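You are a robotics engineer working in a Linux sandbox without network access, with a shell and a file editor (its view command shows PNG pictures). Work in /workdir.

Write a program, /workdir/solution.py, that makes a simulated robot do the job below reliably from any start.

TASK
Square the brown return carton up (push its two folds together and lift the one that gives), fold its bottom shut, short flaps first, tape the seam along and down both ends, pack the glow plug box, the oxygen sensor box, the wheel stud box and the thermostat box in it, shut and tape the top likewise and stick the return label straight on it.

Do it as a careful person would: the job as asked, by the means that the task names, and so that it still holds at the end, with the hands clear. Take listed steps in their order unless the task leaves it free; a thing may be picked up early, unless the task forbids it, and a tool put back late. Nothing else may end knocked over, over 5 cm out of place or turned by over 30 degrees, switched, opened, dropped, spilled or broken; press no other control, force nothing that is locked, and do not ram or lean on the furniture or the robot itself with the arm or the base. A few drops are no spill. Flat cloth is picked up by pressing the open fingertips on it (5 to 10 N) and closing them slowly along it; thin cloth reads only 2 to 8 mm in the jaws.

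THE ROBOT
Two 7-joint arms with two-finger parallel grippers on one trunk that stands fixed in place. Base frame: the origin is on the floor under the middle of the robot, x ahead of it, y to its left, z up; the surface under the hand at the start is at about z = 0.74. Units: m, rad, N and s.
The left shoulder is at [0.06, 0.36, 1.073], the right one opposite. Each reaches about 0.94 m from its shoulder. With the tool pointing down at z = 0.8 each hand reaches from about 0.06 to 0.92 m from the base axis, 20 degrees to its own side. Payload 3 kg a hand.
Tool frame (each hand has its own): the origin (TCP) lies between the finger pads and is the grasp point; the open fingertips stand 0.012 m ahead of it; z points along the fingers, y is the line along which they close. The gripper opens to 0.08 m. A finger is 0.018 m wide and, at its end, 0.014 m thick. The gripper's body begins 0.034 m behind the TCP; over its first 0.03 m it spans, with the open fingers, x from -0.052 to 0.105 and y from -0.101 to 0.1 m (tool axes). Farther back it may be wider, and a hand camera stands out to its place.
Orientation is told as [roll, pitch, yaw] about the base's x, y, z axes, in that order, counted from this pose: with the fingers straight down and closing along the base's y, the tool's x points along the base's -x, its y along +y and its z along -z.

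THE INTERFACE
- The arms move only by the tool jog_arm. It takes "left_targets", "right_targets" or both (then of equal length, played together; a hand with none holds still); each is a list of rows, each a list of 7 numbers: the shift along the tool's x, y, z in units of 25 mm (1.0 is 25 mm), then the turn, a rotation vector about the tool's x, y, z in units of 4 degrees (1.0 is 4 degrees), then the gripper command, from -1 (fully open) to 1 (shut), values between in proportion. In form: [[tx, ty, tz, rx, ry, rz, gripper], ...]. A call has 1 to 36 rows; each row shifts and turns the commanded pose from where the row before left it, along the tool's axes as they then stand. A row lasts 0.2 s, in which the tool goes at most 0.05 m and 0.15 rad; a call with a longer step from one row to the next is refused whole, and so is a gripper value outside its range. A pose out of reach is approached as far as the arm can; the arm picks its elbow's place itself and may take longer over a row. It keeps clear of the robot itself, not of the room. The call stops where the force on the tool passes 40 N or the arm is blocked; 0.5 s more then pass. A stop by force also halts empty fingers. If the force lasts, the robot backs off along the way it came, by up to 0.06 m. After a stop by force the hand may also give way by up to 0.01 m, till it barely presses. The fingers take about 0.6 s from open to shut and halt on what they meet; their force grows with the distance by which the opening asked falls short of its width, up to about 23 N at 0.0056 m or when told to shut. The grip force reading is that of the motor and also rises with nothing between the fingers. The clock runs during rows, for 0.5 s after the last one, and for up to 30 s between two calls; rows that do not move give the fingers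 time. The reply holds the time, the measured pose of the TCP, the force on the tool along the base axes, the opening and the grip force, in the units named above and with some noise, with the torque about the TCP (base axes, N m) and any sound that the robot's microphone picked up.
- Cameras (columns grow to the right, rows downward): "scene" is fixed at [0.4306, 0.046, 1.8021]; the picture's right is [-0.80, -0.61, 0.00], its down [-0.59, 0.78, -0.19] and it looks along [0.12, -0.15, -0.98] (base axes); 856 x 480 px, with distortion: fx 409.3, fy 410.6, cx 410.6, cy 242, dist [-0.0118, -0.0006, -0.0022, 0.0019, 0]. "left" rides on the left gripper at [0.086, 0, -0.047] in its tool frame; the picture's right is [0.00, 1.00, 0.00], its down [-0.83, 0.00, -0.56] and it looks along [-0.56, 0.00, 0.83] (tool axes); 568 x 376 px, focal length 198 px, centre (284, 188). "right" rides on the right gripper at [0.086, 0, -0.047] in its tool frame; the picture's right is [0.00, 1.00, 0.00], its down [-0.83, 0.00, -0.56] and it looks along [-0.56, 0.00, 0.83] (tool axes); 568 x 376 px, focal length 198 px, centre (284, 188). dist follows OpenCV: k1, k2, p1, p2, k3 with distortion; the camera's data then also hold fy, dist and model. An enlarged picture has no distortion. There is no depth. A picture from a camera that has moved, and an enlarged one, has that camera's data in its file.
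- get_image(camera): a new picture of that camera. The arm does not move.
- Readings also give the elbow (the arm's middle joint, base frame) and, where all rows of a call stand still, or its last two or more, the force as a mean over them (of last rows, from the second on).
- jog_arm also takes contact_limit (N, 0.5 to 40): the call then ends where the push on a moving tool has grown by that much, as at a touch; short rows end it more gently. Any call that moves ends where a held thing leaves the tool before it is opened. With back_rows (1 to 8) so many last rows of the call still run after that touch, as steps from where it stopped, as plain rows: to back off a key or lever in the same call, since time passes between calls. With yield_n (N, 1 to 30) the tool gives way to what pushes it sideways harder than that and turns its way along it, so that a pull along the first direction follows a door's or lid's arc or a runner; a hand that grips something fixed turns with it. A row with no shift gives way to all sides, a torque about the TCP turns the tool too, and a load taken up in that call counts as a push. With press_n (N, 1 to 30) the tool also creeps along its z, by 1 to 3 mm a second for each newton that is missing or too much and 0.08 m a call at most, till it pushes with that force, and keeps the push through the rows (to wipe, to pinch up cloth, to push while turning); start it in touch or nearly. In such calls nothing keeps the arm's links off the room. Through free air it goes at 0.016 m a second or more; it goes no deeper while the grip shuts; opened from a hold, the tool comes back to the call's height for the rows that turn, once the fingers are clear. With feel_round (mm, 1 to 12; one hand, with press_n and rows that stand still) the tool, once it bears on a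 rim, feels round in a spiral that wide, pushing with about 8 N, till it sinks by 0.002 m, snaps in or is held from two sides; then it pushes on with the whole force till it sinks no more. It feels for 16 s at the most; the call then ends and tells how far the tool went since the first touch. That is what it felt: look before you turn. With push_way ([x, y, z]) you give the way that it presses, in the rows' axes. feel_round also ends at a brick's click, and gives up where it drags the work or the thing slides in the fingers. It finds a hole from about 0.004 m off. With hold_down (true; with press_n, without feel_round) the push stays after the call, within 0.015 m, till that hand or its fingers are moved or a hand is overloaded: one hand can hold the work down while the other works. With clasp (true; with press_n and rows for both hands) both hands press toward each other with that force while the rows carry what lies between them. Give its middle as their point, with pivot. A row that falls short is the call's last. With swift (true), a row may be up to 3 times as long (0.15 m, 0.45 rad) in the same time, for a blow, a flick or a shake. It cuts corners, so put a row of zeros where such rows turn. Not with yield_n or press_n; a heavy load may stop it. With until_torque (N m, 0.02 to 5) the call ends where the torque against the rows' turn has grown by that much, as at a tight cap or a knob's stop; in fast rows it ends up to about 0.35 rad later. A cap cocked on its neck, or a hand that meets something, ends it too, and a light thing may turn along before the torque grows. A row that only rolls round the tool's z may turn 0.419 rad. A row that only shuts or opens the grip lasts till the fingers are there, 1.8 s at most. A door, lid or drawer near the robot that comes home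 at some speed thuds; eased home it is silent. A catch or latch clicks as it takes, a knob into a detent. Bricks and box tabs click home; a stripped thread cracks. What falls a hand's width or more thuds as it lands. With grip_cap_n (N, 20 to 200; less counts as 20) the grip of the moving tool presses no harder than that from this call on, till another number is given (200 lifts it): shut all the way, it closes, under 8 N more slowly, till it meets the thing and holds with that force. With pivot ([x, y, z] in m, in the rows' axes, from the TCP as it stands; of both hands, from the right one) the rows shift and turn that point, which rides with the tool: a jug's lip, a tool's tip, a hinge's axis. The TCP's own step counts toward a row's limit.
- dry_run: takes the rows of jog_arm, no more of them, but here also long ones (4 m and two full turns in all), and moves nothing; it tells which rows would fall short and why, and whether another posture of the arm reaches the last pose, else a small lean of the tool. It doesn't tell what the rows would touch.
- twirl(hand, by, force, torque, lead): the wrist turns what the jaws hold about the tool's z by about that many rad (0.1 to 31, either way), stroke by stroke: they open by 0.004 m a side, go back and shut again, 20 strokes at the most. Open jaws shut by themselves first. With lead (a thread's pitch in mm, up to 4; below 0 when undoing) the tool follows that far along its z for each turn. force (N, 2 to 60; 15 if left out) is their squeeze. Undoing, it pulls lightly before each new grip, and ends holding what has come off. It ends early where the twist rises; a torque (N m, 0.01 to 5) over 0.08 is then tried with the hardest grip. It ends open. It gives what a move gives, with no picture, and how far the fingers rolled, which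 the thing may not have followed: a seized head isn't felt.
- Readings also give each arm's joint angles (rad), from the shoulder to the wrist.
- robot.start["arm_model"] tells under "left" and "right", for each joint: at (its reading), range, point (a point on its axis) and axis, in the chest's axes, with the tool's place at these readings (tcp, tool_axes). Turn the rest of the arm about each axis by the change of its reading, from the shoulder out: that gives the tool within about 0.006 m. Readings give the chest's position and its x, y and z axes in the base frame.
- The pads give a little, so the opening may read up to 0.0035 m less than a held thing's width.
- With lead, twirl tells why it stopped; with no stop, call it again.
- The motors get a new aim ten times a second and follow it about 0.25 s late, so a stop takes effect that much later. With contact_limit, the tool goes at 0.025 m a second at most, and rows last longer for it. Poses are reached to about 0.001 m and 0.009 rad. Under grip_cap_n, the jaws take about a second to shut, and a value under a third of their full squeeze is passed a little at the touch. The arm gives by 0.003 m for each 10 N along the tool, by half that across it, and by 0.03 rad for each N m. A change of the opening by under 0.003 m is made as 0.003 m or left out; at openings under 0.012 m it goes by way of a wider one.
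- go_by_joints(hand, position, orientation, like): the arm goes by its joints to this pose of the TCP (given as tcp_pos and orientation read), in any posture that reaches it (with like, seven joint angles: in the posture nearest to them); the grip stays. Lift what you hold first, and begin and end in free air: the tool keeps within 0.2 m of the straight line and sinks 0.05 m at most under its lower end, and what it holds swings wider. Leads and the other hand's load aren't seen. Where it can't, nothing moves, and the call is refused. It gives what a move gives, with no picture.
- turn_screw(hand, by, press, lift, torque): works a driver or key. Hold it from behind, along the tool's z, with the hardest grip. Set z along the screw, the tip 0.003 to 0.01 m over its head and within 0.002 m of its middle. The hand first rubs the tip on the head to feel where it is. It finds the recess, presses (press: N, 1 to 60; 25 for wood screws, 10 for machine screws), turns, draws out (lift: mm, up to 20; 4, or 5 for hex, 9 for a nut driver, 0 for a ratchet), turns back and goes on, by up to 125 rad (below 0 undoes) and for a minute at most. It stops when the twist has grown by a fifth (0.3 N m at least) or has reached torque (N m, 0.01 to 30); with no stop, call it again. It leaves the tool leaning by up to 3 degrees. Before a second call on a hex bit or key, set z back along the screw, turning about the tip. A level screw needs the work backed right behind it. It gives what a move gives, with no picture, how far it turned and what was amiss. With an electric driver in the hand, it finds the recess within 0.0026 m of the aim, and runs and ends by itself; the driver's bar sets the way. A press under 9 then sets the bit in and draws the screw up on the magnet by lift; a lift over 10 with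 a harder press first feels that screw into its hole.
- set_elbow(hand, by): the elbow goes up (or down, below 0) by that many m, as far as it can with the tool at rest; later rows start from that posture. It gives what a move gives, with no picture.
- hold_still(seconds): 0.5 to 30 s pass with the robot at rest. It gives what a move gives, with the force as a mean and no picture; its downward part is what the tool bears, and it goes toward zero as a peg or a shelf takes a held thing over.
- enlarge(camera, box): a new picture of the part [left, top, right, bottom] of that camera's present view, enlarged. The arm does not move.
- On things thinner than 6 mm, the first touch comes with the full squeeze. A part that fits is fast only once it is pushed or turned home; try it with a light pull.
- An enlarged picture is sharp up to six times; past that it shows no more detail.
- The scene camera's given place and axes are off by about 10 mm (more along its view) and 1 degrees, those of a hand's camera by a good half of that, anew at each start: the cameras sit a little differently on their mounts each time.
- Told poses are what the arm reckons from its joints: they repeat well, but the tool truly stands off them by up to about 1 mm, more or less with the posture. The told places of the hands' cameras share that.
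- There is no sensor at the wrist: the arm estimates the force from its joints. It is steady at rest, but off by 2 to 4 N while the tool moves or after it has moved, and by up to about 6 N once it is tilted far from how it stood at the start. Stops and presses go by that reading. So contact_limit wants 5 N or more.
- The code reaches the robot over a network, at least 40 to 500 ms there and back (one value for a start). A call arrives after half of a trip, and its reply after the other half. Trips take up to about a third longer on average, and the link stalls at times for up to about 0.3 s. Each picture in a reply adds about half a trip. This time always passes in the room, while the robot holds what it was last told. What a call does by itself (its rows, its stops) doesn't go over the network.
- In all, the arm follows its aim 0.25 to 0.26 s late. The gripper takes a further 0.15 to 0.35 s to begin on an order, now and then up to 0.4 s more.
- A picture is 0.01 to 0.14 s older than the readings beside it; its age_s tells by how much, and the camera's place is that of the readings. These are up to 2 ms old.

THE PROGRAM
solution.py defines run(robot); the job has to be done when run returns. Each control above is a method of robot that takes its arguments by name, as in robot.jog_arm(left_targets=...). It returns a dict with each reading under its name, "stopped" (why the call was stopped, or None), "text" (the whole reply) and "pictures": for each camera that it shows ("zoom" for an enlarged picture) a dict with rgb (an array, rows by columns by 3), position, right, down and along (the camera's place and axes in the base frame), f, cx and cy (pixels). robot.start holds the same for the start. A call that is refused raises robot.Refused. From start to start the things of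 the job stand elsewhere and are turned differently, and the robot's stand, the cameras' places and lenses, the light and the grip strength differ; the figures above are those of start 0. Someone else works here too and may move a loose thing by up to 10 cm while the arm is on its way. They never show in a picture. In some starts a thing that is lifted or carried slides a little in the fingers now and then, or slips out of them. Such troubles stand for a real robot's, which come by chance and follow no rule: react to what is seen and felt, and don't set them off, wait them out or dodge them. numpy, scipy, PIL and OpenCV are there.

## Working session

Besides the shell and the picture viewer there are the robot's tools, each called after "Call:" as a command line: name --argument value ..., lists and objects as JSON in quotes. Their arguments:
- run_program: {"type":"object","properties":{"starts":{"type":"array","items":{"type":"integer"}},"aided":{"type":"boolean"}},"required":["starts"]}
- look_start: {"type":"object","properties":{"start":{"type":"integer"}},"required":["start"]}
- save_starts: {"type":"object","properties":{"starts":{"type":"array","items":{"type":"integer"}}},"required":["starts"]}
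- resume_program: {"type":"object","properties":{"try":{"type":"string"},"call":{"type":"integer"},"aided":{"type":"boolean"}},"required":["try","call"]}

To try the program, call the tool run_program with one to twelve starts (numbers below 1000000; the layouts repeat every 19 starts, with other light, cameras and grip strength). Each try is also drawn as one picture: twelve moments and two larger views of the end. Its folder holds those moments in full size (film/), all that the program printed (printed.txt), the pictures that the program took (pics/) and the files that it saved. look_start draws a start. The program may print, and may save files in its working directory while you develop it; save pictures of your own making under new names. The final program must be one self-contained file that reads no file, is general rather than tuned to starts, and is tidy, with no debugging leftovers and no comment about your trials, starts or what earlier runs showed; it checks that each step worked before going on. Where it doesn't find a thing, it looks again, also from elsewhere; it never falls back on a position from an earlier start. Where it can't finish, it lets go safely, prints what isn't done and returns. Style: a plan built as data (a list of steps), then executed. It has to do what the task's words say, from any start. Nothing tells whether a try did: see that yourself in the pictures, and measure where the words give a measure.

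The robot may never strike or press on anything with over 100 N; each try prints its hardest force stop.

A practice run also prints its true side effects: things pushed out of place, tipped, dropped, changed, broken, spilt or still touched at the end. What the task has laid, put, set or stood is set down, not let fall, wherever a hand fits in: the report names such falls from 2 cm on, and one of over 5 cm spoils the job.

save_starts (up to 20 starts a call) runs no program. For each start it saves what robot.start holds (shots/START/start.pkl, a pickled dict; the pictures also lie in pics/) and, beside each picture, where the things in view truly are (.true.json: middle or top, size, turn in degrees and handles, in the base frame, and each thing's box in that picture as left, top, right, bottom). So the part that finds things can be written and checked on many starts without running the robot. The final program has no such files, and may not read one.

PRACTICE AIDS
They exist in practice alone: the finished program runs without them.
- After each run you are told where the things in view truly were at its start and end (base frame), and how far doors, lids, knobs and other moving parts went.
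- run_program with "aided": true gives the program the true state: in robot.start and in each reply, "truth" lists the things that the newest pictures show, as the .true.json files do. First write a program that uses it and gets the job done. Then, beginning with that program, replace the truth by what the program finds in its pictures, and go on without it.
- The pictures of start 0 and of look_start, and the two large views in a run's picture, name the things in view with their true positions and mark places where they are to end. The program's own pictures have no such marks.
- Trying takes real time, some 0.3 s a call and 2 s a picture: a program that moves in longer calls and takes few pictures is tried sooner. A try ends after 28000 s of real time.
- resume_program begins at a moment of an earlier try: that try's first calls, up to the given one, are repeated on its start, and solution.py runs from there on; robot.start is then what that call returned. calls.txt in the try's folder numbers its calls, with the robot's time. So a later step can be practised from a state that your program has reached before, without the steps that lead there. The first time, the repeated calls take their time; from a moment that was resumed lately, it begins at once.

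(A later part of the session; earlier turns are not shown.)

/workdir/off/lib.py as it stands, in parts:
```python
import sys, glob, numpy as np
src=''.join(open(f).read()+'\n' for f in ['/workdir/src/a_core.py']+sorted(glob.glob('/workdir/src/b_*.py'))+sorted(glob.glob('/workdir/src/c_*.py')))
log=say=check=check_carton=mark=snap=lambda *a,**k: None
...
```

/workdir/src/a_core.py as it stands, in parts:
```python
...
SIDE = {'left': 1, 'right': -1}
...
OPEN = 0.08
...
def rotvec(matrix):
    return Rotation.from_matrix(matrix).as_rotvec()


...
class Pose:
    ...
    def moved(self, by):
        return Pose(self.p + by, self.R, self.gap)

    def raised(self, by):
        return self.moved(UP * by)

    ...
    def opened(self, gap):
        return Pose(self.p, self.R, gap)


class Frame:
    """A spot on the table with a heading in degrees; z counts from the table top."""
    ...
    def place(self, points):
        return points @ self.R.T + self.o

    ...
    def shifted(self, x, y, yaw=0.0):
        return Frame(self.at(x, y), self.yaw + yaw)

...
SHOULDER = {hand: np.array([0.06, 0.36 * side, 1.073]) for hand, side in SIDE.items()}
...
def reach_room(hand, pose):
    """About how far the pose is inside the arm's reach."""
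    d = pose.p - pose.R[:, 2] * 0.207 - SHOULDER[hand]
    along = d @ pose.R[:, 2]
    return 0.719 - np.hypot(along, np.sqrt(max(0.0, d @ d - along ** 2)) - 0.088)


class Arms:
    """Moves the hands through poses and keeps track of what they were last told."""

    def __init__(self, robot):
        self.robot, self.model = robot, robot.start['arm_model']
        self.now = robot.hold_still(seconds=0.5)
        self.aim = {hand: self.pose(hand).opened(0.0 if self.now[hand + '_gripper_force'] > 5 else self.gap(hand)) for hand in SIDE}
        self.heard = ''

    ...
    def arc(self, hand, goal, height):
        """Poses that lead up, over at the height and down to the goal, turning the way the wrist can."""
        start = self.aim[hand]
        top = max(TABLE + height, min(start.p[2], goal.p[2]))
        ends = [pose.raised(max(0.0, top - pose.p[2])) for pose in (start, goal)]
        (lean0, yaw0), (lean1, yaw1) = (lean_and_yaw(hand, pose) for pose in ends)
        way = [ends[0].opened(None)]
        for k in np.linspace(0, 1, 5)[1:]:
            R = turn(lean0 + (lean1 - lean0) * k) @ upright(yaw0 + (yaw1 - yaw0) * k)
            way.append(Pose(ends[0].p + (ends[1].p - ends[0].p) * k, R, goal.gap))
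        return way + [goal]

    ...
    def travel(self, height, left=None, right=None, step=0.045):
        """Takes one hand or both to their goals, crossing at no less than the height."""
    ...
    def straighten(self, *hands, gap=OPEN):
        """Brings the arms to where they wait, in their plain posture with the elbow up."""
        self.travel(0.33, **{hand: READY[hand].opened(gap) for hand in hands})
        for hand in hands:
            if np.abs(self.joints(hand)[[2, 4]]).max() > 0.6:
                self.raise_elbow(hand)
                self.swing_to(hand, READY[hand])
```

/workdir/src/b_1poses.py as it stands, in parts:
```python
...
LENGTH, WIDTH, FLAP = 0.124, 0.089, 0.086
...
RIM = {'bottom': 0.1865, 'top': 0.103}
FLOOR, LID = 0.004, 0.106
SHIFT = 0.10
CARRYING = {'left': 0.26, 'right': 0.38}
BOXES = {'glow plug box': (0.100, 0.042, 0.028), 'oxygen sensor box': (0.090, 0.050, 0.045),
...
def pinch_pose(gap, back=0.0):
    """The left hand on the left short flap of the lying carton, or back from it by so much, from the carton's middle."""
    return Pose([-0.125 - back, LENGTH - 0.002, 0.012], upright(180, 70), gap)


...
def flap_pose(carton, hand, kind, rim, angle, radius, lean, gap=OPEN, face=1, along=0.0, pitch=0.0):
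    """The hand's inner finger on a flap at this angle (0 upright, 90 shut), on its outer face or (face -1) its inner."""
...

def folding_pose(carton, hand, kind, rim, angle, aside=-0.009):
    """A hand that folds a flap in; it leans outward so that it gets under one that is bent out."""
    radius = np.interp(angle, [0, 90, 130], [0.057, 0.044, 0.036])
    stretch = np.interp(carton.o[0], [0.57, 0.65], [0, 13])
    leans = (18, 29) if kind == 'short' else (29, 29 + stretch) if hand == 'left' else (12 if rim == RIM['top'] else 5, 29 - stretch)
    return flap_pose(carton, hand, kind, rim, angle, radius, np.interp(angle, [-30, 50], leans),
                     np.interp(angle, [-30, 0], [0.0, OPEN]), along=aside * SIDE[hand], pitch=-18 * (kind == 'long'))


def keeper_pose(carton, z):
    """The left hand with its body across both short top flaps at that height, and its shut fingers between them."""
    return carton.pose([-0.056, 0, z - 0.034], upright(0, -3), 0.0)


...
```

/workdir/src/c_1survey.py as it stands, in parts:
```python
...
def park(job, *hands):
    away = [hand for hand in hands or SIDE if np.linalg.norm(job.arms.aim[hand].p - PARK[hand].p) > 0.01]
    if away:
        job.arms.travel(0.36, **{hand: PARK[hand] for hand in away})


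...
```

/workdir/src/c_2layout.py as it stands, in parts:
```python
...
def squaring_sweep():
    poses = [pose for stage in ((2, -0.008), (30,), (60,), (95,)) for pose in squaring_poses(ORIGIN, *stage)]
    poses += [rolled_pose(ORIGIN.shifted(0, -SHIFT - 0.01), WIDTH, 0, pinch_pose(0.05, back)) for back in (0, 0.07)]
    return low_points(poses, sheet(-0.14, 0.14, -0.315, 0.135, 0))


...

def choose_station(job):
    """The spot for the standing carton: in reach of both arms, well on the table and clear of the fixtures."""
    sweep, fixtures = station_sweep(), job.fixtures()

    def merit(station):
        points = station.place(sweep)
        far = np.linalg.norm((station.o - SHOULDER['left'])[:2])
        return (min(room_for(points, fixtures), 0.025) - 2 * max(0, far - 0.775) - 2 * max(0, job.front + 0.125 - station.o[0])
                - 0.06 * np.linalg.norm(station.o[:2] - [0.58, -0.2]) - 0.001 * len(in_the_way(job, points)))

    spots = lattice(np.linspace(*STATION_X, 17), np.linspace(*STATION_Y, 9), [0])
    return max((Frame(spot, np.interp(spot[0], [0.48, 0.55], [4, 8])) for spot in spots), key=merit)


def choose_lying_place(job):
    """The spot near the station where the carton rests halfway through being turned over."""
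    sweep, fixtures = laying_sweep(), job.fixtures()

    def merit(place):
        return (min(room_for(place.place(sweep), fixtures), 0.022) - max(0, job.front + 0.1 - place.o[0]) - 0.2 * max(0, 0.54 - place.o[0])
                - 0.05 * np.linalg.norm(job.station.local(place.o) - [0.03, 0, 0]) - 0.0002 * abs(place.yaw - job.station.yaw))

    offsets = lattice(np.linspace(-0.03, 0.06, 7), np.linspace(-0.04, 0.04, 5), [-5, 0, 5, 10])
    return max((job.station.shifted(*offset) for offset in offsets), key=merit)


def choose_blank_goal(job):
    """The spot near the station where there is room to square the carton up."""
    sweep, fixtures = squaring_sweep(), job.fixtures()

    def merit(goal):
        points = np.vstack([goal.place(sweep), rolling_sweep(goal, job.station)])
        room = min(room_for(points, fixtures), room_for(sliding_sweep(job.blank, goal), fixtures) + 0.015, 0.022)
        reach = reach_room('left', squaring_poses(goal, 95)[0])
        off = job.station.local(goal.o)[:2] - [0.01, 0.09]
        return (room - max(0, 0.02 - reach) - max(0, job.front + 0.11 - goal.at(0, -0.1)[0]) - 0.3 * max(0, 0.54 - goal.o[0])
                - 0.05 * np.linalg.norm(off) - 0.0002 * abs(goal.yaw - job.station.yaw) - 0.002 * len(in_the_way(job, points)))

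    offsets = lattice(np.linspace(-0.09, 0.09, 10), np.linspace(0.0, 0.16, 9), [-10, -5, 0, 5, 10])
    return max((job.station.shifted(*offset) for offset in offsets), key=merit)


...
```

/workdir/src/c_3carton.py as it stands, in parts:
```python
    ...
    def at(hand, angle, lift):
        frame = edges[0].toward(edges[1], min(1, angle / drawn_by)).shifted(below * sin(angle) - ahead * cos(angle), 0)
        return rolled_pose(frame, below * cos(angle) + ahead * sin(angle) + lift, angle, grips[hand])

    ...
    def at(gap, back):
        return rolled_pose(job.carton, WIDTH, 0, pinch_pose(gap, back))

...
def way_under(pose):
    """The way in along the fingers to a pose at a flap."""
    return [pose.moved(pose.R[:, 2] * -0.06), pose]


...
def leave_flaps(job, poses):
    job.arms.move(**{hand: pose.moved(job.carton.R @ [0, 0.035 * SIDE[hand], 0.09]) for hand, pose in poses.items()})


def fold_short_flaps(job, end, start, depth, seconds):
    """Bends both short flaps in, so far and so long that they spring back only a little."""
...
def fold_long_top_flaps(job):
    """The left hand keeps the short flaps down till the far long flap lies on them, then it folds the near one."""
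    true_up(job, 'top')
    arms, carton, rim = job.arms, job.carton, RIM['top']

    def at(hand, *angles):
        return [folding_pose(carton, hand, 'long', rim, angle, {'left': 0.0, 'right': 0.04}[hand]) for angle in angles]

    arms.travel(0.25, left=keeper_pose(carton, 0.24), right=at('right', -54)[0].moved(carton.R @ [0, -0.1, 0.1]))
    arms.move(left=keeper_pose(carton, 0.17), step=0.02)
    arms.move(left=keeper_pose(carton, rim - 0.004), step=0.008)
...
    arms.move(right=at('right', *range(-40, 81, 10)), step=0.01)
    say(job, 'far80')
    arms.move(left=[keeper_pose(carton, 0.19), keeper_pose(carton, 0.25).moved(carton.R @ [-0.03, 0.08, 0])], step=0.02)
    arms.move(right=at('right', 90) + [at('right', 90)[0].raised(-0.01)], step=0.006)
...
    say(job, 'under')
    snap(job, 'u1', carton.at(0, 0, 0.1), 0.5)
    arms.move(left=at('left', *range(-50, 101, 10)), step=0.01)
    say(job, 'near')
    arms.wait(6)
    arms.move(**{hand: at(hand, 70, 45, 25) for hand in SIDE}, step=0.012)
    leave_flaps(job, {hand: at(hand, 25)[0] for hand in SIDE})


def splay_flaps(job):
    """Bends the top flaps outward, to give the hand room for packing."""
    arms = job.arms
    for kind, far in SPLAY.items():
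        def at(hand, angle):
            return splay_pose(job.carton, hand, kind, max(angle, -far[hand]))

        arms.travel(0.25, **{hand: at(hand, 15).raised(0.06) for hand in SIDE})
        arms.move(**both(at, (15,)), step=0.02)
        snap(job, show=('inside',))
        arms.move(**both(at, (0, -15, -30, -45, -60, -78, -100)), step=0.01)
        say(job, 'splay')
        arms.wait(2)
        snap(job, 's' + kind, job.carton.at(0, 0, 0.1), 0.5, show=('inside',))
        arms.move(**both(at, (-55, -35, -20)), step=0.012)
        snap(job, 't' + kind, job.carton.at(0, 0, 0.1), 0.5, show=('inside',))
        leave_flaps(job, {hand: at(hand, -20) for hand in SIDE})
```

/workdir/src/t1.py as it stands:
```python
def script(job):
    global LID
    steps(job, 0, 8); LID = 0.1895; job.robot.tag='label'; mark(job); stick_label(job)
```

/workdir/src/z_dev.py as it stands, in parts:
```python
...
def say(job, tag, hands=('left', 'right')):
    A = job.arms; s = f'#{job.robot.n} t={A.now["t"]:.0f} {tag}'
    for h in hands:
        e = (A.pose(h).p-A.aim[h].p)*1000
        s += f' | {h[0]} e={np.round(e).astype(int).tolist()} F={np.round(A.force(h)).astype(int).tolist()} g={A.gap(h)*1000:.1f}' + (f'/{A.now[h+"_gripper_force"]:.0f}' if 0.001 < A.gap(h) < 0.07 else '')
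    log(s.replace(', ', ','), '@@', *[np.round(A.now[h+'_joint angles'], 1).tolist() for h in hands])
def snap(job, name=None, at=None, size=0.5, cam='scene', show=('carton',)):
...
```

Call:
run_program --starts '[46]' --aided true

```text
start 46: the program ran to its end; ended at 65 s after 211 calls; force stops 0; side effects: none; picture: runs/079_start46/film.png
truly, at the start (base frame, m): brown return carton middle [0.742, -0.166, 0.742], turned -93.0 degrees; glow plug box middle [0.603, 0.112, 0.754], turned -115.0 degrees; brown return carton inside top [0.698, -0.164, 0.828], turned -93.0 degrees; oxygen sensor box middle [0.635, 0.235, 0.762], turned -16.0 degrees; wheel stud box middle [0.738, 0.109, 0.76], turned 43.0 degrees; thermostat box middle [0.726, 0.011, 0.765], turned -116.0 degrees; return label middle [0.874, 0.045, 0.815], turned -105.0 degrees; brown return carton back bottom flap middle [0.64, -0.331, 0.752], turned to 0.0 degrees (shut 90.0, open 0.0); brown return carton front bottom flap middle [0.649, -0.161, 0.742], turned to 0.0 degrees (shut 90.0, open 0.0); brown return carton left bottom flap middle [0.654, -0.126, 0.749], turned to 0.0 degrees (shut 90.0, open 0.0); brown return carton back wall middle [0.734, -0.336, 0.752], turned to 178.0 degrees (shut 90.0, open 0.0)
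truly, at the end (base frame, m): brown return carton middle [0.742, -0.166, 0.742], turned -93.0 degrees; glow plug box middle [0.603, 0.112, 0.754], turned -115.0 degrees; brown return carton inside top [0.698, -0.164, 0.828], turned -93.0 degrees; oxygen sensor box middle [0.635, 0.235, 0.762], turned -16.0 degrees; wheel stud box middle [0.738, 0.109, 0.76], turned 43.0 degrees; thermostat box middle [0.726, 0.011, 0.765], turned -116.0 degrees; return label middle [0.874, 0.045, 0.815], turned -105.0 degrees
truly, parts that move: brown return carton back bottom flap turns from 90 (shut) to 0 (open) degrees: 0 at the start, 0 to 0 on the way, 0 at the end; brown return carton front bottom flap turns from 90 (shut) to 0 (open) degrees: 0 at the start, 0 to 0 on the way, 0 at the end; brown return carton left bottom flap turns from 90 (shut) to 0 (open) degrees: 0 at the start, 0 to 0 on the way, 0 at the end; brown return carton back wall turns from 90 (shut) to 0 (open) degrees: 178 at the start, 178 to 178 on the way, 178 at the end
```

```bash
cd /workdir && dev/LL
```

```text
##### 079_start46
-10 -0.33 .(22,13) .(23,16) .(25,19) .(26,22) .(30,27) .(36,35)
-10 -0.27 .(28,13) .(29,16) .(30,19) .(31,22) .(34,27) .(40,35)
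-10 -0.21 .(34,13) .(35,16) .(36,19) .(37,22) .(39,27) .(44,35)
-10 -0.15 l3sho45(40,13) .(40,16) .(41,19) .(42,22) .(44,27) .(49,35)
0 -0.33 l6arm17(16,10) l7arm85(17,13) l7arm70(18,16) .(20,19) .(24,24) .(30,32)
0 -0.27 .(22,10) .(22,13) .(23,16) .(25,19) .(28,24) .(34,32)
0 -0.21 .(27,10) .(28,13) .(29,16) .(30,19) .(33,24) .(38,32)
0 -0.15 l3sho48(33,10) .(34,13) .(35,16) .(36,19) .(38,24) .(42,32)
10 -0.33 l5arm51(9,8) l5arm25(10,11) l6arm5(12,14) l7arm79(14,17) .(19,22) .(26,30)
10 -0.27 l5arm8(15,8) l6arm5(16,11) l7arm80(17,14) l7arm60(19,17) .(22,22) .(29,30)
10 -0.21 .(21,8) .(21,11) .(22,14) .(24,17) .(27,22) .(32,30)
10 -0.15 .(27,8) .(27,11) .(28,14) .(29,17) .(31,22) .(36,30)
18 -0.33 l5arm86(4,8) l5arm54(6,11) l5arm27(9,14) l5arm10(12,17) .(16,22) .(24,30)
18 -0.27 l5arm45(10,8) l5arm22(11,11) l6arm10(12,14) l7arm80(15,17) .(19,22) .(26,30)
18 -0.21 l6arm19(16,8) l7arm91(16,11) l7arm80(17,14) l7arm60(19,17) .(22,22) .(29,30)
18 -0.15 .(22,8) .(22,11) .(23,14) .(24,17) .(27,22) .(32,30)
0.475 -0.25 3 . . . . . . .
0.475 -0.25 12 . l5arm11 . l6arm22 . . .
0.475 -0.15 3 . . . . . . .
0.475 -0.15 12 . . . . . . .
0.56 -0.26 3 . . . . . . .
0.56 -0.26 12 . l5arm53 . . . . .
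0.56 -0.14 3 . . . . . . .
0.56 -0.14 12 . . . . . . .
0.6 -0.22 3 . . . . . . .
0.6 -0.22 12 . l5arm39 . . . . .
0.62 -0.14 3 . . . . . . .
0.62 -0.14 12 . . . . r5str20 . .
0.635 -0.18 3 . . . . r5str9 . .
0.635 -0.18 12 . l5arm16 . . r5str30 . .
0.655 -0.15 3 . . . . r5str33 . .
0.655 -0.15 12 . r5str19 . . r5str55 . .
END 3 t=5
```

```bash
cd /workdir && python3 - <<'EOF'
p='src/b_1poses.py'; s=open(p).read()
old=s[s.index("def folding_pose"):s.index("def keeper_pose")]
new='''def folding_pose(carton, hand, kind, rim, angle, aside=-0.009):
    """A hand that folds a flap in; it leans outward to get under one that is bent out."""
    radius = np.interp(angle, [0, 90, 130], [0.057, 0.044, 0.036])
    stretch = np.interp(carton.o[0], [0.57, 0.65], [0, 1])
    under, over = (18, 29) if kind == 'short' else (27, 29 + 13 * stretch) if hand == 'left' else (12 - 9 * stretch, 29 - 13 * stretch)
    lean = np.interp(angle, [-30, 50], [under if rim == RIM['top'] else 5, over])
    return flap_pose(carton, hand, kind, rim, angle, radius, lean, np.interp(angle, [-30, 0], [0.0, OPEN]),
                     along=aside * SIDE[hand], pitch=LONG_PITCH * (kind == 'long'))


'''
s=s.replace(old,new).replace("pitch=-18 * (kind","pitch=LONG_PITCH * (kind").replace("SHIFT = 0.10\n","SHIFT, LONG_PITCH = 0.10, -22\n")
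open(p,'w').write(s)
EOF
cd src && cat > t2.py <<'EOF'
import re, copy
class Rec(Arms):
    def __init__(s, real): s.__dict__.update(real.__dict__); s.aim=dict(real.aim); s.seq=[]
    def reaches(s, **w): return True
    def wait(s, t): pass
    def pose(s, h): return s.aim[h]
    def raise_elbow(s, h): pass
    def gap(s, h): return 0.0034
    def force(s, h): return np.array([0, 9.*SIDE[h], 9])
    def move(s, left=None, right=None, **k):
        ways={h: w if isinstance(w,list) else [w] for h,w in (('left',left),('right',right)) if w}
        G=list(zip(*ways.values()))
        for i,goals in enumerate(G):
            for h,g in zip(ways,goals): s.aim[h]=g.opened(0.04)
            s.seq.append(dict(s.aim))
        return True
def dry(job, fn, **state):
    j=copy.copy(job); j.arms=Rec(job.arms); j.__dict__.update(state); fn(j); park(j); S=j.arms.seq
    d=lambda a,b: max(np.linalg.norm(a[h].p-b[h].p)+0.1*np.linalg.norm(rotvec(a[h].R.T@b[h].R)) for h in SIDE)
    while len(S)>36: S.pop(1+int(np.argmin([d(S[i-1],S[i])+d(S[i],S[i+1]) for i in range(1,len(S)-1)])))
    rows,_=job.arms.rows({h:[x[h] for x in S] for h in SIDE},9.0,9.0)
    try: t=job.robot._r.dry_run(**{h+'_targets':r for h,r in rows.items()})['text']
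    except job.robot.Refused as e: return 'REF'
    out=''.join(f"{m[1]}{m[2]}/{len(S)}{m[3].split()[-1][:3]}{float(m[4])*1000:.0f}" for m in re.finditer(r'(\w)\w+ hand would fall short: row (\d+).*?\(row \d+: (.*?); short by ([\d.]+)',t))
    return out or '.'
def script(job):
    global say,snap,slide_blank,log
    A=job.arms; A.straighten(*SIDE); park(job); out=log; log=say=snap=slide_blank=lambda *a,**k: None
    for x,y in ((0.475,-0.25),(0.475,-0.18),(0.52,-0.23),(0.56,-0.26),(0.56,-0.14),(0.6,-0.22),(0.62,-0.14),(0.635,-0.18),(0.655,-0.15)):
      for yaw in (2,7,12):
        c=Frame((x,y),yaw)
        out(x,y,yaw,*[dry(job,f,carton=c,station=c,lying_place=c.shifted(0.03,0)) for f in (lambda j: fold_short_flaps(j,'bottom',-25,150,1),fold_long_bottom_flaps,lay_down,splay_flaps,lambda j: fold_short_flaps(j,'top',-58,108,1),fold_long_top_flaps)])
EOF
./B t2.py
```

```text
(no output)
```

Call:
run_program --starts '[46]' --aided true

```text
start 46: the program ran to its end; ended at 60 s after 167 calls; force stops 0; side effects: none; picture: runs/080_start46/film.png
truly, at the start (base frame, m): brown return carton middle [0.742, -0.166, 0.742], turned -93.0 degrees; glow plug box middle [0.603, 0.112, 0.754], turned -115.0 degrees; brown return carton inside top [0.698, -0.164, 0.828], turned -93.0 degrees; oxygen sensor box middle [0.635, 0.235, 0.762], turned -16.0 degrees; wheel stud box middle [0.738, 0.109, 0.76], turned 43.0 degrees; thermostat box middle [0.726, 0.011, 0.765], turned -116.0 degrees; return label middle [0.874, 0.045, 0.815], turned -105.0 degrees; brown return carton back bottom flap middle [0.64, -0.331, 0.752], turned to 0.0 degrees (shut 90.0, open 0.0); brown return carton front bottom flap middle [0.649, -0.161, 0.742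], turned to 0.0 degrees (shut 90.0, open 0.0); brown return carton left bottom flap middle [0.654, -0.126, 0.749], turned to 0.0 degrees (shut 90.0, open 0.0); brown return carton back wall middle [0.734, -0.336, 0.752], turned to 178.0 degrees (shut 90.0, open 0.0)
truly, at the end (base frame, m): brown return carton middle [0.742, -0.166, 0.742], turned -93.0 degrees; glow plug box middle [0.603, 0.112, 0.754], turned -115.0 degrees; brown return carton inside top [0.698, -0.164, 0.828], turned -93.0 degrees; oxygen sensor box middle [0.635, 0.235, 0.762], turned -16.0 degrees; wheel stud box middle [0.738, 0.109, 0.76], turned 43.0 degrees; thermostat box middle [0.726, 0.011, 0.765], turned -116.0 degrees; return label middle [0.874, 0.045, 0.815], turned -105.0 degrees
truly, parts that move: brown return carton back bottom flap turns from 90 (shut) to 0 (open) degrees: 0 at the start, 0 to 0 on the way, 0 at the end; brown return carton front bottom flap turns from 90 (shut) to 0 (open) degrees: 0 at the start, 0 to 0 on the way, 0 at the end; brown return carton left bottom flap turns from 90 (shut) to 0 (open) degrees: 0 at the start, 0 to 0 on the way, 0 at the end; brown return carton back wall turns from 90 (shut) to 0 (open) degrees: 178 at the start, 178 to 178 on the way, 178 at the end; brown return carton back top flap turns from 90 (shut) to 0 (open) degrees: 0 at the start, 0 to 0 on the way, 0 at the end
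```

```bash
cd /workdir && dev/LL
```

```text
##### 080_start46
0.475 -0.25 2 . . . . . .
0.475 -0.25 7 . . . . . .
0.475 -0.25 12 . . . . . l18/36arm16
0.475 -0.18 2 . . . . . .
0.475 -0.18 7 . . . . . .
0.475 -0.18 12 . . . . . .
0.52 -0.23 2 . . . . . .
0.52 -0.23 7 . . . . . .
0.52 -0.23 12 . . . . . l19/36arm33
0.56 -0.26 2 . . . . . l15/36arm4
0.56 -0.26 7 . . . . . l15/36arm16
0.56 -0.26 12 . l18/24arm62 . . . l5/36arm21
0.56 -0.14 2 . . . . . .
0.56 -0.14 7 . . . . . .
0.56 -0.14 12 . . . . . .
0.6 -0.22 2 . . . . . l15/36arm14
0.6 -0.22 7 . . . . . l15/36arm26
0.6 -0.22 12 . . . . . l15/36arm37
0.62 -0.14 2 . . . . . l15/36arm4
0.62 -0.14 7 . . . . . l15/36arm24
0.62 -0.14 12 . . . . . r31/36str10
0.635 -0.18 2 . . . . . l15/36arm26
0.635 -0.18 7 . . . . . l15/36arm37
0.635 -0.18 12 . . . r31/36str9 . l15/36arm30r5/36str6
0.655 -0.15 2 . . . r31/36str12 . l14/36arm33
0.655 -0.15 7 . r5/24str8 . r31/36str56 . l14/36arm34r31/36str29
0.655 -0.15 12 . r5/24str18 . r31/36str101 . l14/36arm34r5/36str21
```

```bash
cd /workdir && python3 - <<'EOF'
p='src/a_core.py'; s=open(p).read()
s=s.replace("""class Arms:""","""def within_reach(hand, pose):
    \"\"\"The pose, drawn toward the shoulder if the arm would be stretched.\"\"\"
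    inward = (SHOULDER[hand] - pose.p) * [1, 1, 0]
    return pose.moved(inward / np.linalg.norm(inward) * 1.2 * max(0.0, 0.015 - reach_room(hand, pose)))


class Arms:""")
s=s.replace("ends = [pose.raised(max(0.0, top - pose.p[2])) for pose in (start, goal)]","ends = [within_reach(hand, pose.raised(max(0.0, top - pose.p[2]))) for pose in (start, goal)]")
open(p,'w').write(s)
p='src/c_3carton.py'; s=open(p).read()
s=s.replace("""    arms.travel(0.22, left=way_under(at('left', -64)[0])[0])
    arms.move(left=way_under(at('left', -64)[0]), step=0.02)
    say(job, 'under')
    snap(job, 'u1', carton.at(0, 0, 0.1), 0.5)
""","""    arms.travel(0.22, left=near.moved(carton.R @ [-0.025, 0.14, 0.03]))
    arms.move(left=[near.moved(carton.R @ [-0.01, 0.04, 0]), near], step=0.02)
""")
s=s.replace("""    arms.travel(0.25, left=keeper_pose(carton, 0.24), right=at('right', -54)[0].moved(carton.R @ [0, -0.1, 0.1]))
""","""    near, far = at('left', -64)[0], at('right', -54)[0]
    arms.travel(0.25, left=keeper_pose(carton, 0.24), right=within_reach('right', far.moved(carton.R @ [0, -0.1, 0.1])))
""")
s=s.replace("arms.move(right=way_under(at('right', -54)[0]), step=0.02)","arms.move(right=way_under(far), step=0.02)")
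s=s.replace("{hand: pose.moved(job.carton.R @ [0, 0.035 * SIDE[hand], 0.09]) for hand, pose in poses.items()}","{hand: within_reach(hand, pose.moved(job.carton.R @ [0, 0.06 * SIDE[hand], 0.09])) for hand, pose in poses.items()}")
s=s.replace("{'left': 0.0, 'right': 0.04}[hand]","{'left': 0.015, 'right': 0.04}[hand]")
s=s.replace("""        snap(job, show=('inside',))
""","").replace("""        snap(job, 's' + kind, job.carton.at(0, 0, 0.1), 0.5, show=('inside',))
""","").replace("""        snap(job, 't' + kind, job.carton.at(0, 0, 0.1), 0.5, show=('inside',))
""","")
open(p,'w').write(s)
p='src/c_2layout.py'; s=open(p).read()
s=s.replace("pinch_pose(0.05, back)) for back in (0, 0.07)]","pinch_pose(0.05, back)) for back in (0, 0.04)]")
s=s.replace("""def choose_station(job):""","""def crowding(lying):
    \"\"\"How much too near the left wrist comes to the right arm's foot when it takes the lying carton there.\"\"\"
    return max(0, 0.21 - np.linalg.norm((lying.at(-0.36, LENGTH) - SHOULDER['right'])[:2]))


def choose_station(job):""")
s=s.replace("- 0.2 * max(0, 0.54 - place.o[0])","- crowding(place)").replace("- 0.3 * max(0, 0.54 - goal.o[0])","- crowding(goal.shifted(0, -SHIFT))")
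s=s.replace("np.linspace(-0.04, 0.04, 5), [-5, 0, 5, 10])","np.linspace(-0.04, 0.06, 6), [-15, -10, -5, 0, 5, 10])").replace("np.linspace(0.0, 0.16, 9), [-10, -5, 0, 5, 10])","np.linspace(-0.04, 0.18, 12), [-20, -15, -10, -5, 0, 5, 10])")
open(p,'w').write(s)
EOF
cat off/p1.py; cd src; ./B t2.py
```

```text
from lib import *
import json,time
def mkjob(s):
    st=pickle.load(open(f'/workdir/shots/{s}/start.pkl','rb')); T={}
    for f in glob.glob(f'/workdir/shots/{s}/pics/*.true.json'):
        for t in json.load(open(f))['things']: T[t['name']]=t
    if s<10: T.update(pics(f'069_start{38+s}')[-1]['all'])
    j=Job.__new__(Job); v=View(st['pictures']['scene'],np.zeros(6))
    if s<10: v=[d['view'] for d in views(f'069_start{38+s}') if d['tag']=='full'][0]
    F=lambda n,d=0: Frame(T[n]['centre'],T[n]['yaw']+d)
    j.blank=F('brown return carton',90); j.label=F('return label',90); j.gun=F('red tape gun'); j.boxes={n:Block(F(n),BOXES[n]) for n in BOXES if n in T}
    j.front,j.left_end=find_table(v); j.poster=find_poster(v)
    return j
def draw(j,sw,moves):
    im=np.full((330,500,3),255,'u1'); px=lambda p:np.int32(np.c_[(0.55-p[:,1])*360,(1.1-p[:,0])*360])
    for q in px(sw[sw[:,2]<TABLE+0.065]): cv2.circle(im,tuple(map(int,q)),1,(255,190,190),-1)
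    def poly(b,c,t=1): cv2.polylines(im,[cv2.convexHull(px(b.corners()))],True,c,t)
    for b in j.fixtures(): poly(b,(0,0,0))
    poly(Block(j.blank.shifted(0,-0.085),(0.272,0.41,0)),(150,100,50)); poly(Block(j.blank_goal.shifted(0,-0.085),(0.272,0.41,0)),(255,0,0)); poly(Block(j.station,(0.178,0.248,0)),(200,0,200),2)
    for b in j.boxes.values(): poly(b,(0,0,255),2)
    for a,b in moves: poly(a,(0,170,0)); cv2.line(im,*[tuple(map(int,q)) for q in px(np.array([a.frame.o,b.frame.o]))],(0,170,0))
    cv2.polylines(im,[px(np.array([[j.front,-0.9],[j.front,j.left_end],[1.1,j.left_end]]))],False,(90,90,90))
    return im
if __name__=='__main__':
  ims=[]
  for s in map(int,sys.argv[1:]):
    try: j=mkjob(s)
    except KeyError as e: print(s,'missing',e); continue
    t0=time.time(); j.state="flat"; lay_out_work(j); sw=whole_sweep(j); moves=[]; txt=''
    for k in range(8):
        n=next_to_move(j,sw)
        if not n: break
        g,room=best_grasp(j.boxes[n],j.things(n),*ANY_GRASP)
        try: b,_=free_spot(j,n,g,sw)
        except Trouble as e: txt+=str(e); break
        moves.append((j.boxes[n],b)); j.boxes[n]=b; txt+=' %s(%.0f)'%(n[:4],room*1000)
    fx=j.fixtures()
    print(s,'front %.2f'%j.front,'st',j.station.o[:2],'%.0f'%(1000*room_for(j.station.place(station_sweep()),fx)),'goal',j.station.local(j.blank_goal.o)[:2],j.blank_goal.yaw,'%.0f'%(1000*room_for(j.blank_goal.place(squaring_sweep()),fx)),'slide %.0f'%(1000*room_for(sliding_sweep(j.blank,j.blank_goal),fx)),txt,'t=%.0f'%(time.time()-t0))
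    im=draw(j,sw,moves); cv2.putText(im,str(s),(450,320),0,0.8,(0,0,0),2); ims.append(im)
  mont(ims,3,500,330)
```

Call:
run_program --starts '[46]' --aided true

```text
start 46: the program ran to its end; ended at 60 s after 167 calls; force stops 0; side effects: none; picture: runs/081_start46/film.png
truly, at the start (base frame, m): brown return carton middle [0.742, -0.166, 0.742], turned -93.0 degrees; glow plug box middle [0.603, 0.112, 0.754], turned -115.0 degrees; brown return carton inside top [0.698, -0.164, 0.828], turned -93.0 degrees; oxygen sensor box middle [0.635, 0.235, 0.762], turned -16.0 degrees; wheel stud box middle [0.738, 0.109, 0.76], turned 43.0 degrees; thermostat box middle [0.726, 0.011, 0.765], turned -116.0 degrees; return label middle [0.874, 0.045, 0.815], turned -105.0 degrees; brown return carton back bottom flap middle [0.64, -0.331, 0.752], turned to 0.0 degrees (shut 90.0, open 0.0); brown return carton front bottom flap middle [0.649, -0.161, 0.742], turned to 0.0 degrees (shut 90.0, open 0.0); brown return carton left bottom flap middle [0.654, -0.126, 0.749], turned to 0.0 degrees (shut 90.0, open 0.0); brown return carton back wall middle [0.734, -0.336, 0.752], turned to 178.0 degrees (shut 90.0, open 0.0)
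truly, at the end (base frame, m): brown return carton middle [0.742, -0.166, 0.742], turned -93.0 degrees; glow plug box middle [0.603, 0.112, 0.754], turned -115.0 degrees; brown return carton inside top [0.698, -0.164, 0.828], turned -93.0 degrees; oxygen sensor box middle [0.635, 0.235, 0.762], turned -16.0 degrees; wheel stud box middle [0.738, 0.109, 0.76], turned 43.0 degrees; thermostat box middle [0.726, 0.011, 0.765], turned -116.0 degrees; return label middle [0.874, 0.045, 0.815], turned -105.0 degrees
truly, parts that move: brown return carton back bottom flap turns from 90 (shut) to 0 (open) degrees: 0 at the start, 0 to 0 on the way, 0 at the end; brown return carton front bottom flap turns from 90 (shut) to 0 (open) degrees: 0 at the start, 0 to 0 on the way, 0 at the end; brown return carton left bottom flap turns from 90 (shut) to 0 (open) degrees: 0 at the start, 0 to 0 on the way, 0 at the end; brown return carton back wall turns from 90 (shut) to 0 (open) degrees: 178 at the start, 178 to 178 on the way, 178 at the end; brown return carton back top flap turns from 90 (shut) to 0 (open) degrees: 0 at the start, 0 to 0 on the way, 0 at the end
```

```bash
cd /workdir && dev/LL | grep -v ". . . . . .$"
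```

```text
##### 081_start46
0.56 -0.26 2 . . . . . l14/36arm4
0.56 -0.26 7 . . . . . l14/36arm16
0.56 -0.26 12 . . . . . l5/36arm21
0.6 -0.22 2 . . . . . l14/36arm14
0.6 -0.22 7 . . . . . l14/36arm26
0.6 -0.22 12 . . . . . l14/36arm37
0.62 -0.14 2 . . . . . l14/36arm4
0.62 -0.14 7 . . . . . l14/36arm24
0.62 -0.14 12 . . . . . l14/36arm38
0.635 -0.18 2 . . . . . l14/36arm26
0.635 -0.18 7 . . . . . l14/36arm37
0.635 -0.18 12 . . . . . l14/36arm47
0.655 -0.15 2 . . . . . l14/36arm33
0.655 -0.15 7 . . . . . l14/36arm46
0.655 -0.15 12 . r6/24str10 . . . l14/36arm43r9/36str13
```

```bash
cd /workdir && python3 - <<'EOF'
p='src/c_3carton.py'; s=open(p).read()
s=s.replace("""    arms.move(left=[keeper_pose(carton, 0.19), keeper_pose(carton, 0.25).moved(carton.R @ [-0.03, 0.08, 0])], step=0.02)
""","""    arms.move(left=[keeper_pose(carton.shifted(x, y), z) for x, y, z in ((0, 0, 0.16), (-0.025, 0.01, 0.185), (-0.05, 0.12, 0.22))], step=0.02)
""").replace("left=keeper_pose(carton, 0.24), right=within_reach('right', far.moved(carton.R @ [0, -0.1, 0.1])))","left=keeper_pose(carton, 0.24), right=within_reach('right', far.moved(carton.R @ [0, -0.14, 0.1])))")
open(p,'w').write(s)
EOF
cd src; ./B t2.py; cd ../off; sed -i "s/,txt,'t=%.0f'/,'lying',j.station.local(j.lying_place.o)[:2],j.lying_place.yaw,'%.0f'%(1000*room_for(j.lying_place.place(laying_sweep()),fx)),'crowd %.0f %.0f'%(1000*crowding(j.blank_goal.shifted(0,-0.1)),1000*crowding(j.lying_place)),txt,'t=%.0f'/" p1.py; python3 p1.py 0 1 2 3 4 5 6 7 8 9 10 11 12 13 14 15 16 17 18
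```

```text
0 front 0.40 st [ 0.56 -0.23] 31 goal [-0.03  0.08] 3.0 25 slide 64 lying [ 0.03 -0.  ] 8.0 22 crowd 0 0  ther(13) oxyg(13) t=5
1 front 0.49 st [ 0.62 -0.16] 40 goal [0.01 0.1 ] 3.0 23 slide 66 lying [ 0.03 -0.  ] 8.0 30 crowd 0 0  oxyg(13) t=4
2 front 0.40 st [ 0.56 -0.21] 33 goal [-0.05  0.12] 8.0 25 slide 38 lying [ 0.03 -0.  ] 8.0 23 crowd 0 0  glow(13) t=2
3 front 0.40 st [ 0.56 -0.21] 13 goal [-0.05  0.  ] -2.0 30 slide 39 lying [-0.03  0.04] 18.0 17 crowd 8 1  oxyg(8) ther(14) t=4
4 front 0.45 st [ 0.57 -0.2 ] 13 goal [-0.01 -0.02] -7.0 20 slide 26 lying [ 0.03 -0.  ] 18.0 22 crowd 0 0  oxyg(14) ther(13) t=4
5 front 0.45 st [ 0.57 -0.2 ] 43 goal [-0.01  0.04] 8.0 24 slide 31 lying [ 0.03 -0.  ] 8.0 49 crowd 0 0  glow(13) ther(14) oxyg(4) t=5
6 front 0.24 st [ 0.48 -0.25] 6 goal [-0.05  0.1 ] -5.714285714285714 23 slide 48 lying [0. 0.] 4.285714285714286 27 crowd 0 0  oxyg(10) t=3
7 front 0.34 st [ 0.55 -0.2 ] 27 goal [-0.03  0.04] 3.0 30 slide 40 lying [ 0.02 -0.02] 8.0 28 crowd 0 0  oxyg(10) ther(13) glow(13) t=4
8 front 0.55 st [ 0.65 -0.15] 18 goal [0.01 0.04] 3.0 26 slide 12 lying [ 0.03 -0.  ] 8.0 34 crowd 0 0  glow(13) whee(13) ther(13) t=5
9 front 0.40 st [ 0.57 -0.2 ] 29 goal [-0.01  0.1 ] -2.0 28 slide 67 lying [ 0.03 -0.  ] 8.0 30 crowd 0 0  ther(13) t=2
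10 missing 'red tape gun'
11 front 0.35 st [ 0.53 -0.24] 28 goal [-0.01  0.08] -13.428571428571429 23 slide 9 lying [-0.01  0.04] 6.571428571428571 24 crowd 0 0  t=2
12 missing 'red tape gun'
13 missing 'red tape gun'
14 front 0.40 st [ 0.57 -0.2 ] 30 goal [-0.03  0.14] 8.0 26 slide 18 lying [-0.    0.04] 8.0 22 crowd 0 0  ther(13) glow(-6) t=3
15 missing 'brown return carton'
16 missing 'red tape gun'
17 front 0.46 st [ 0.58 -0.2 ] 29 goal [0.01 0.06] 8.0 34 slide 50 lying [ 0.03 -0.  ] 8.0 47 crowd 0 0  whee(13) oxyg(13) t=3
18 missing 'red tape gun'
```

Call:
run_program --starts '[46]' --aided true

```text
start 46: the program ran to its end; ended at 61 s after 167 calls; force stops 0; side effects: none; picture: runs/082_start46/film.png
truly, at the start (base frame, m): brown return carton middle [0.742, -0.166, 0.742], turned -93.0 degrees; glow plug box middle [0.603, 0.112, 0.754], turned -115.0 degrees; brown return carton inside top [0.698, -0.164, 0.828], turned -93.0 degrees; oxygen sensor box middle [0.635, 0.235, 0.762], turned -16.0 degrees; wheel stud box middle [0.738, 0.109, 0.76], turned 43.0 degrees; thermostat box middle [0.726, 0.011, 0.765], turned -116.0 degrees; return label middle [0.874, 0.045, 0.815], turned -105.0 degrees; brown return carton back bottom flap middle [0.64, -0.331, 0.752], turned to 0.0 degrees (shut 90.0, open 0.0); brown return carton front bottom flap middle [0.649, -0.161, 0.742], turned to 0.0 degrees (shut 90.0, open 0.0); brown return carton left bottom flap middle [0.654, -0.126, 0.749], turned to 0.0 degrees (shut 90.0, open 0.0); brown return carton back wall middle [0.734, -0.336, 0.752], turned to 178.0 degrees (shut 90.0, open 0.0)
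truly, at the end (base frame, m): brown return carton middle [0.742, -0.166, 0.742], turned -93.0 degrees; glow plug box middle [0.603, 0.112, 0.754], turned -115.0 degrees; brown return carton inside top [0.698, -0.164, 0.828], turned -93.0 degrees; oxygen sensor box middle [0.635, 0.235, 0.762], turned -16.0 degrees; wheel stud box middle [0.738, 0.109, 0.76], turned 43.0 degrees; thermostat box middle [0.726, 0.011, 0.765], turned -116.0 degrees; return label middle [0.874, 0.045, 0.815], turned -105.0 degrees
truly, parts that move: brown return carton back bottom flap turns from 90 (shut) to 0 (open) degrees: 0 at the start, 0 to 0 on the way, 0 at the end; brown return carton front bottom flap turns from 90 (shut) to 0 (open) degrees: 0 at the start, 0 to 0 on the way, 0 at the end; brown return carton left bottom flap turns from 90 (shut) to 0 (open) degrees: 0 at the start, 0 to 0 on the way, 0 at the end; brown return carton back wall turns from 90 (shut) to 0 (open) degrees: 178 at the start, 178 to 178 on the way, 178 at the end; brown return carton back top flap turns from 90 (shut) to 0 (open) degrees: 0 at the start, 0 to 0 on the way, 0 at the end
```

```bash
cd /workdir && dev/LL | grep -vF ". . . . . ."
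```

```text
##### 082_start46
0.56 -0.26 12 . . . . . l15/36arm12
0.6 -0.22 12 . . . . . l14/36arm8
0.62 -0.14 12 . . . . . l14/36arm9
0.635 -0.18 7 . . . . . l14/36arm8
0.635 -0.18 12 . . . . . l14/36arm18
0.655 -0.15 2 . . . . . l14/36arm4
0.655 -0.15 7 . . . . . l14/36arm15
0.655 -0.15 12 . r6/24str10 . . . l14/36arm13r9/36str12
```

```bash
cd /workdir && python3 - <<'EOF'
p='src/c_3carton.py'; s=open(p).read()
s=s.replace("((0, 0, 0.16), (-0.025, 0.01, 0.185), (-0.05, 0.12, 0.22))","((-0.016, 0, 0.135), (-0.02, 0, 0.158), (-0.05, 0.02, 0.185), (-0.06, 0.12, 0.22))")
s=s.replace("at('right', *range(-40, 81, 10))","at('right', *range(-45, 76, 10))")
open(p,'w').write(s)
p='src/c_2layout.py'; s=open(p).read()
s=s.replace("np.interp(spot[0], [0.48, 0.55], [4, 8])","np.interp(spot[0], [0.48, 0.55, 0.6, 0.65], [4, 8, 8, 6])")
open(p,'w').write(s)
EOF
cd src; ./B t1.py
```

```text
(no output)
```

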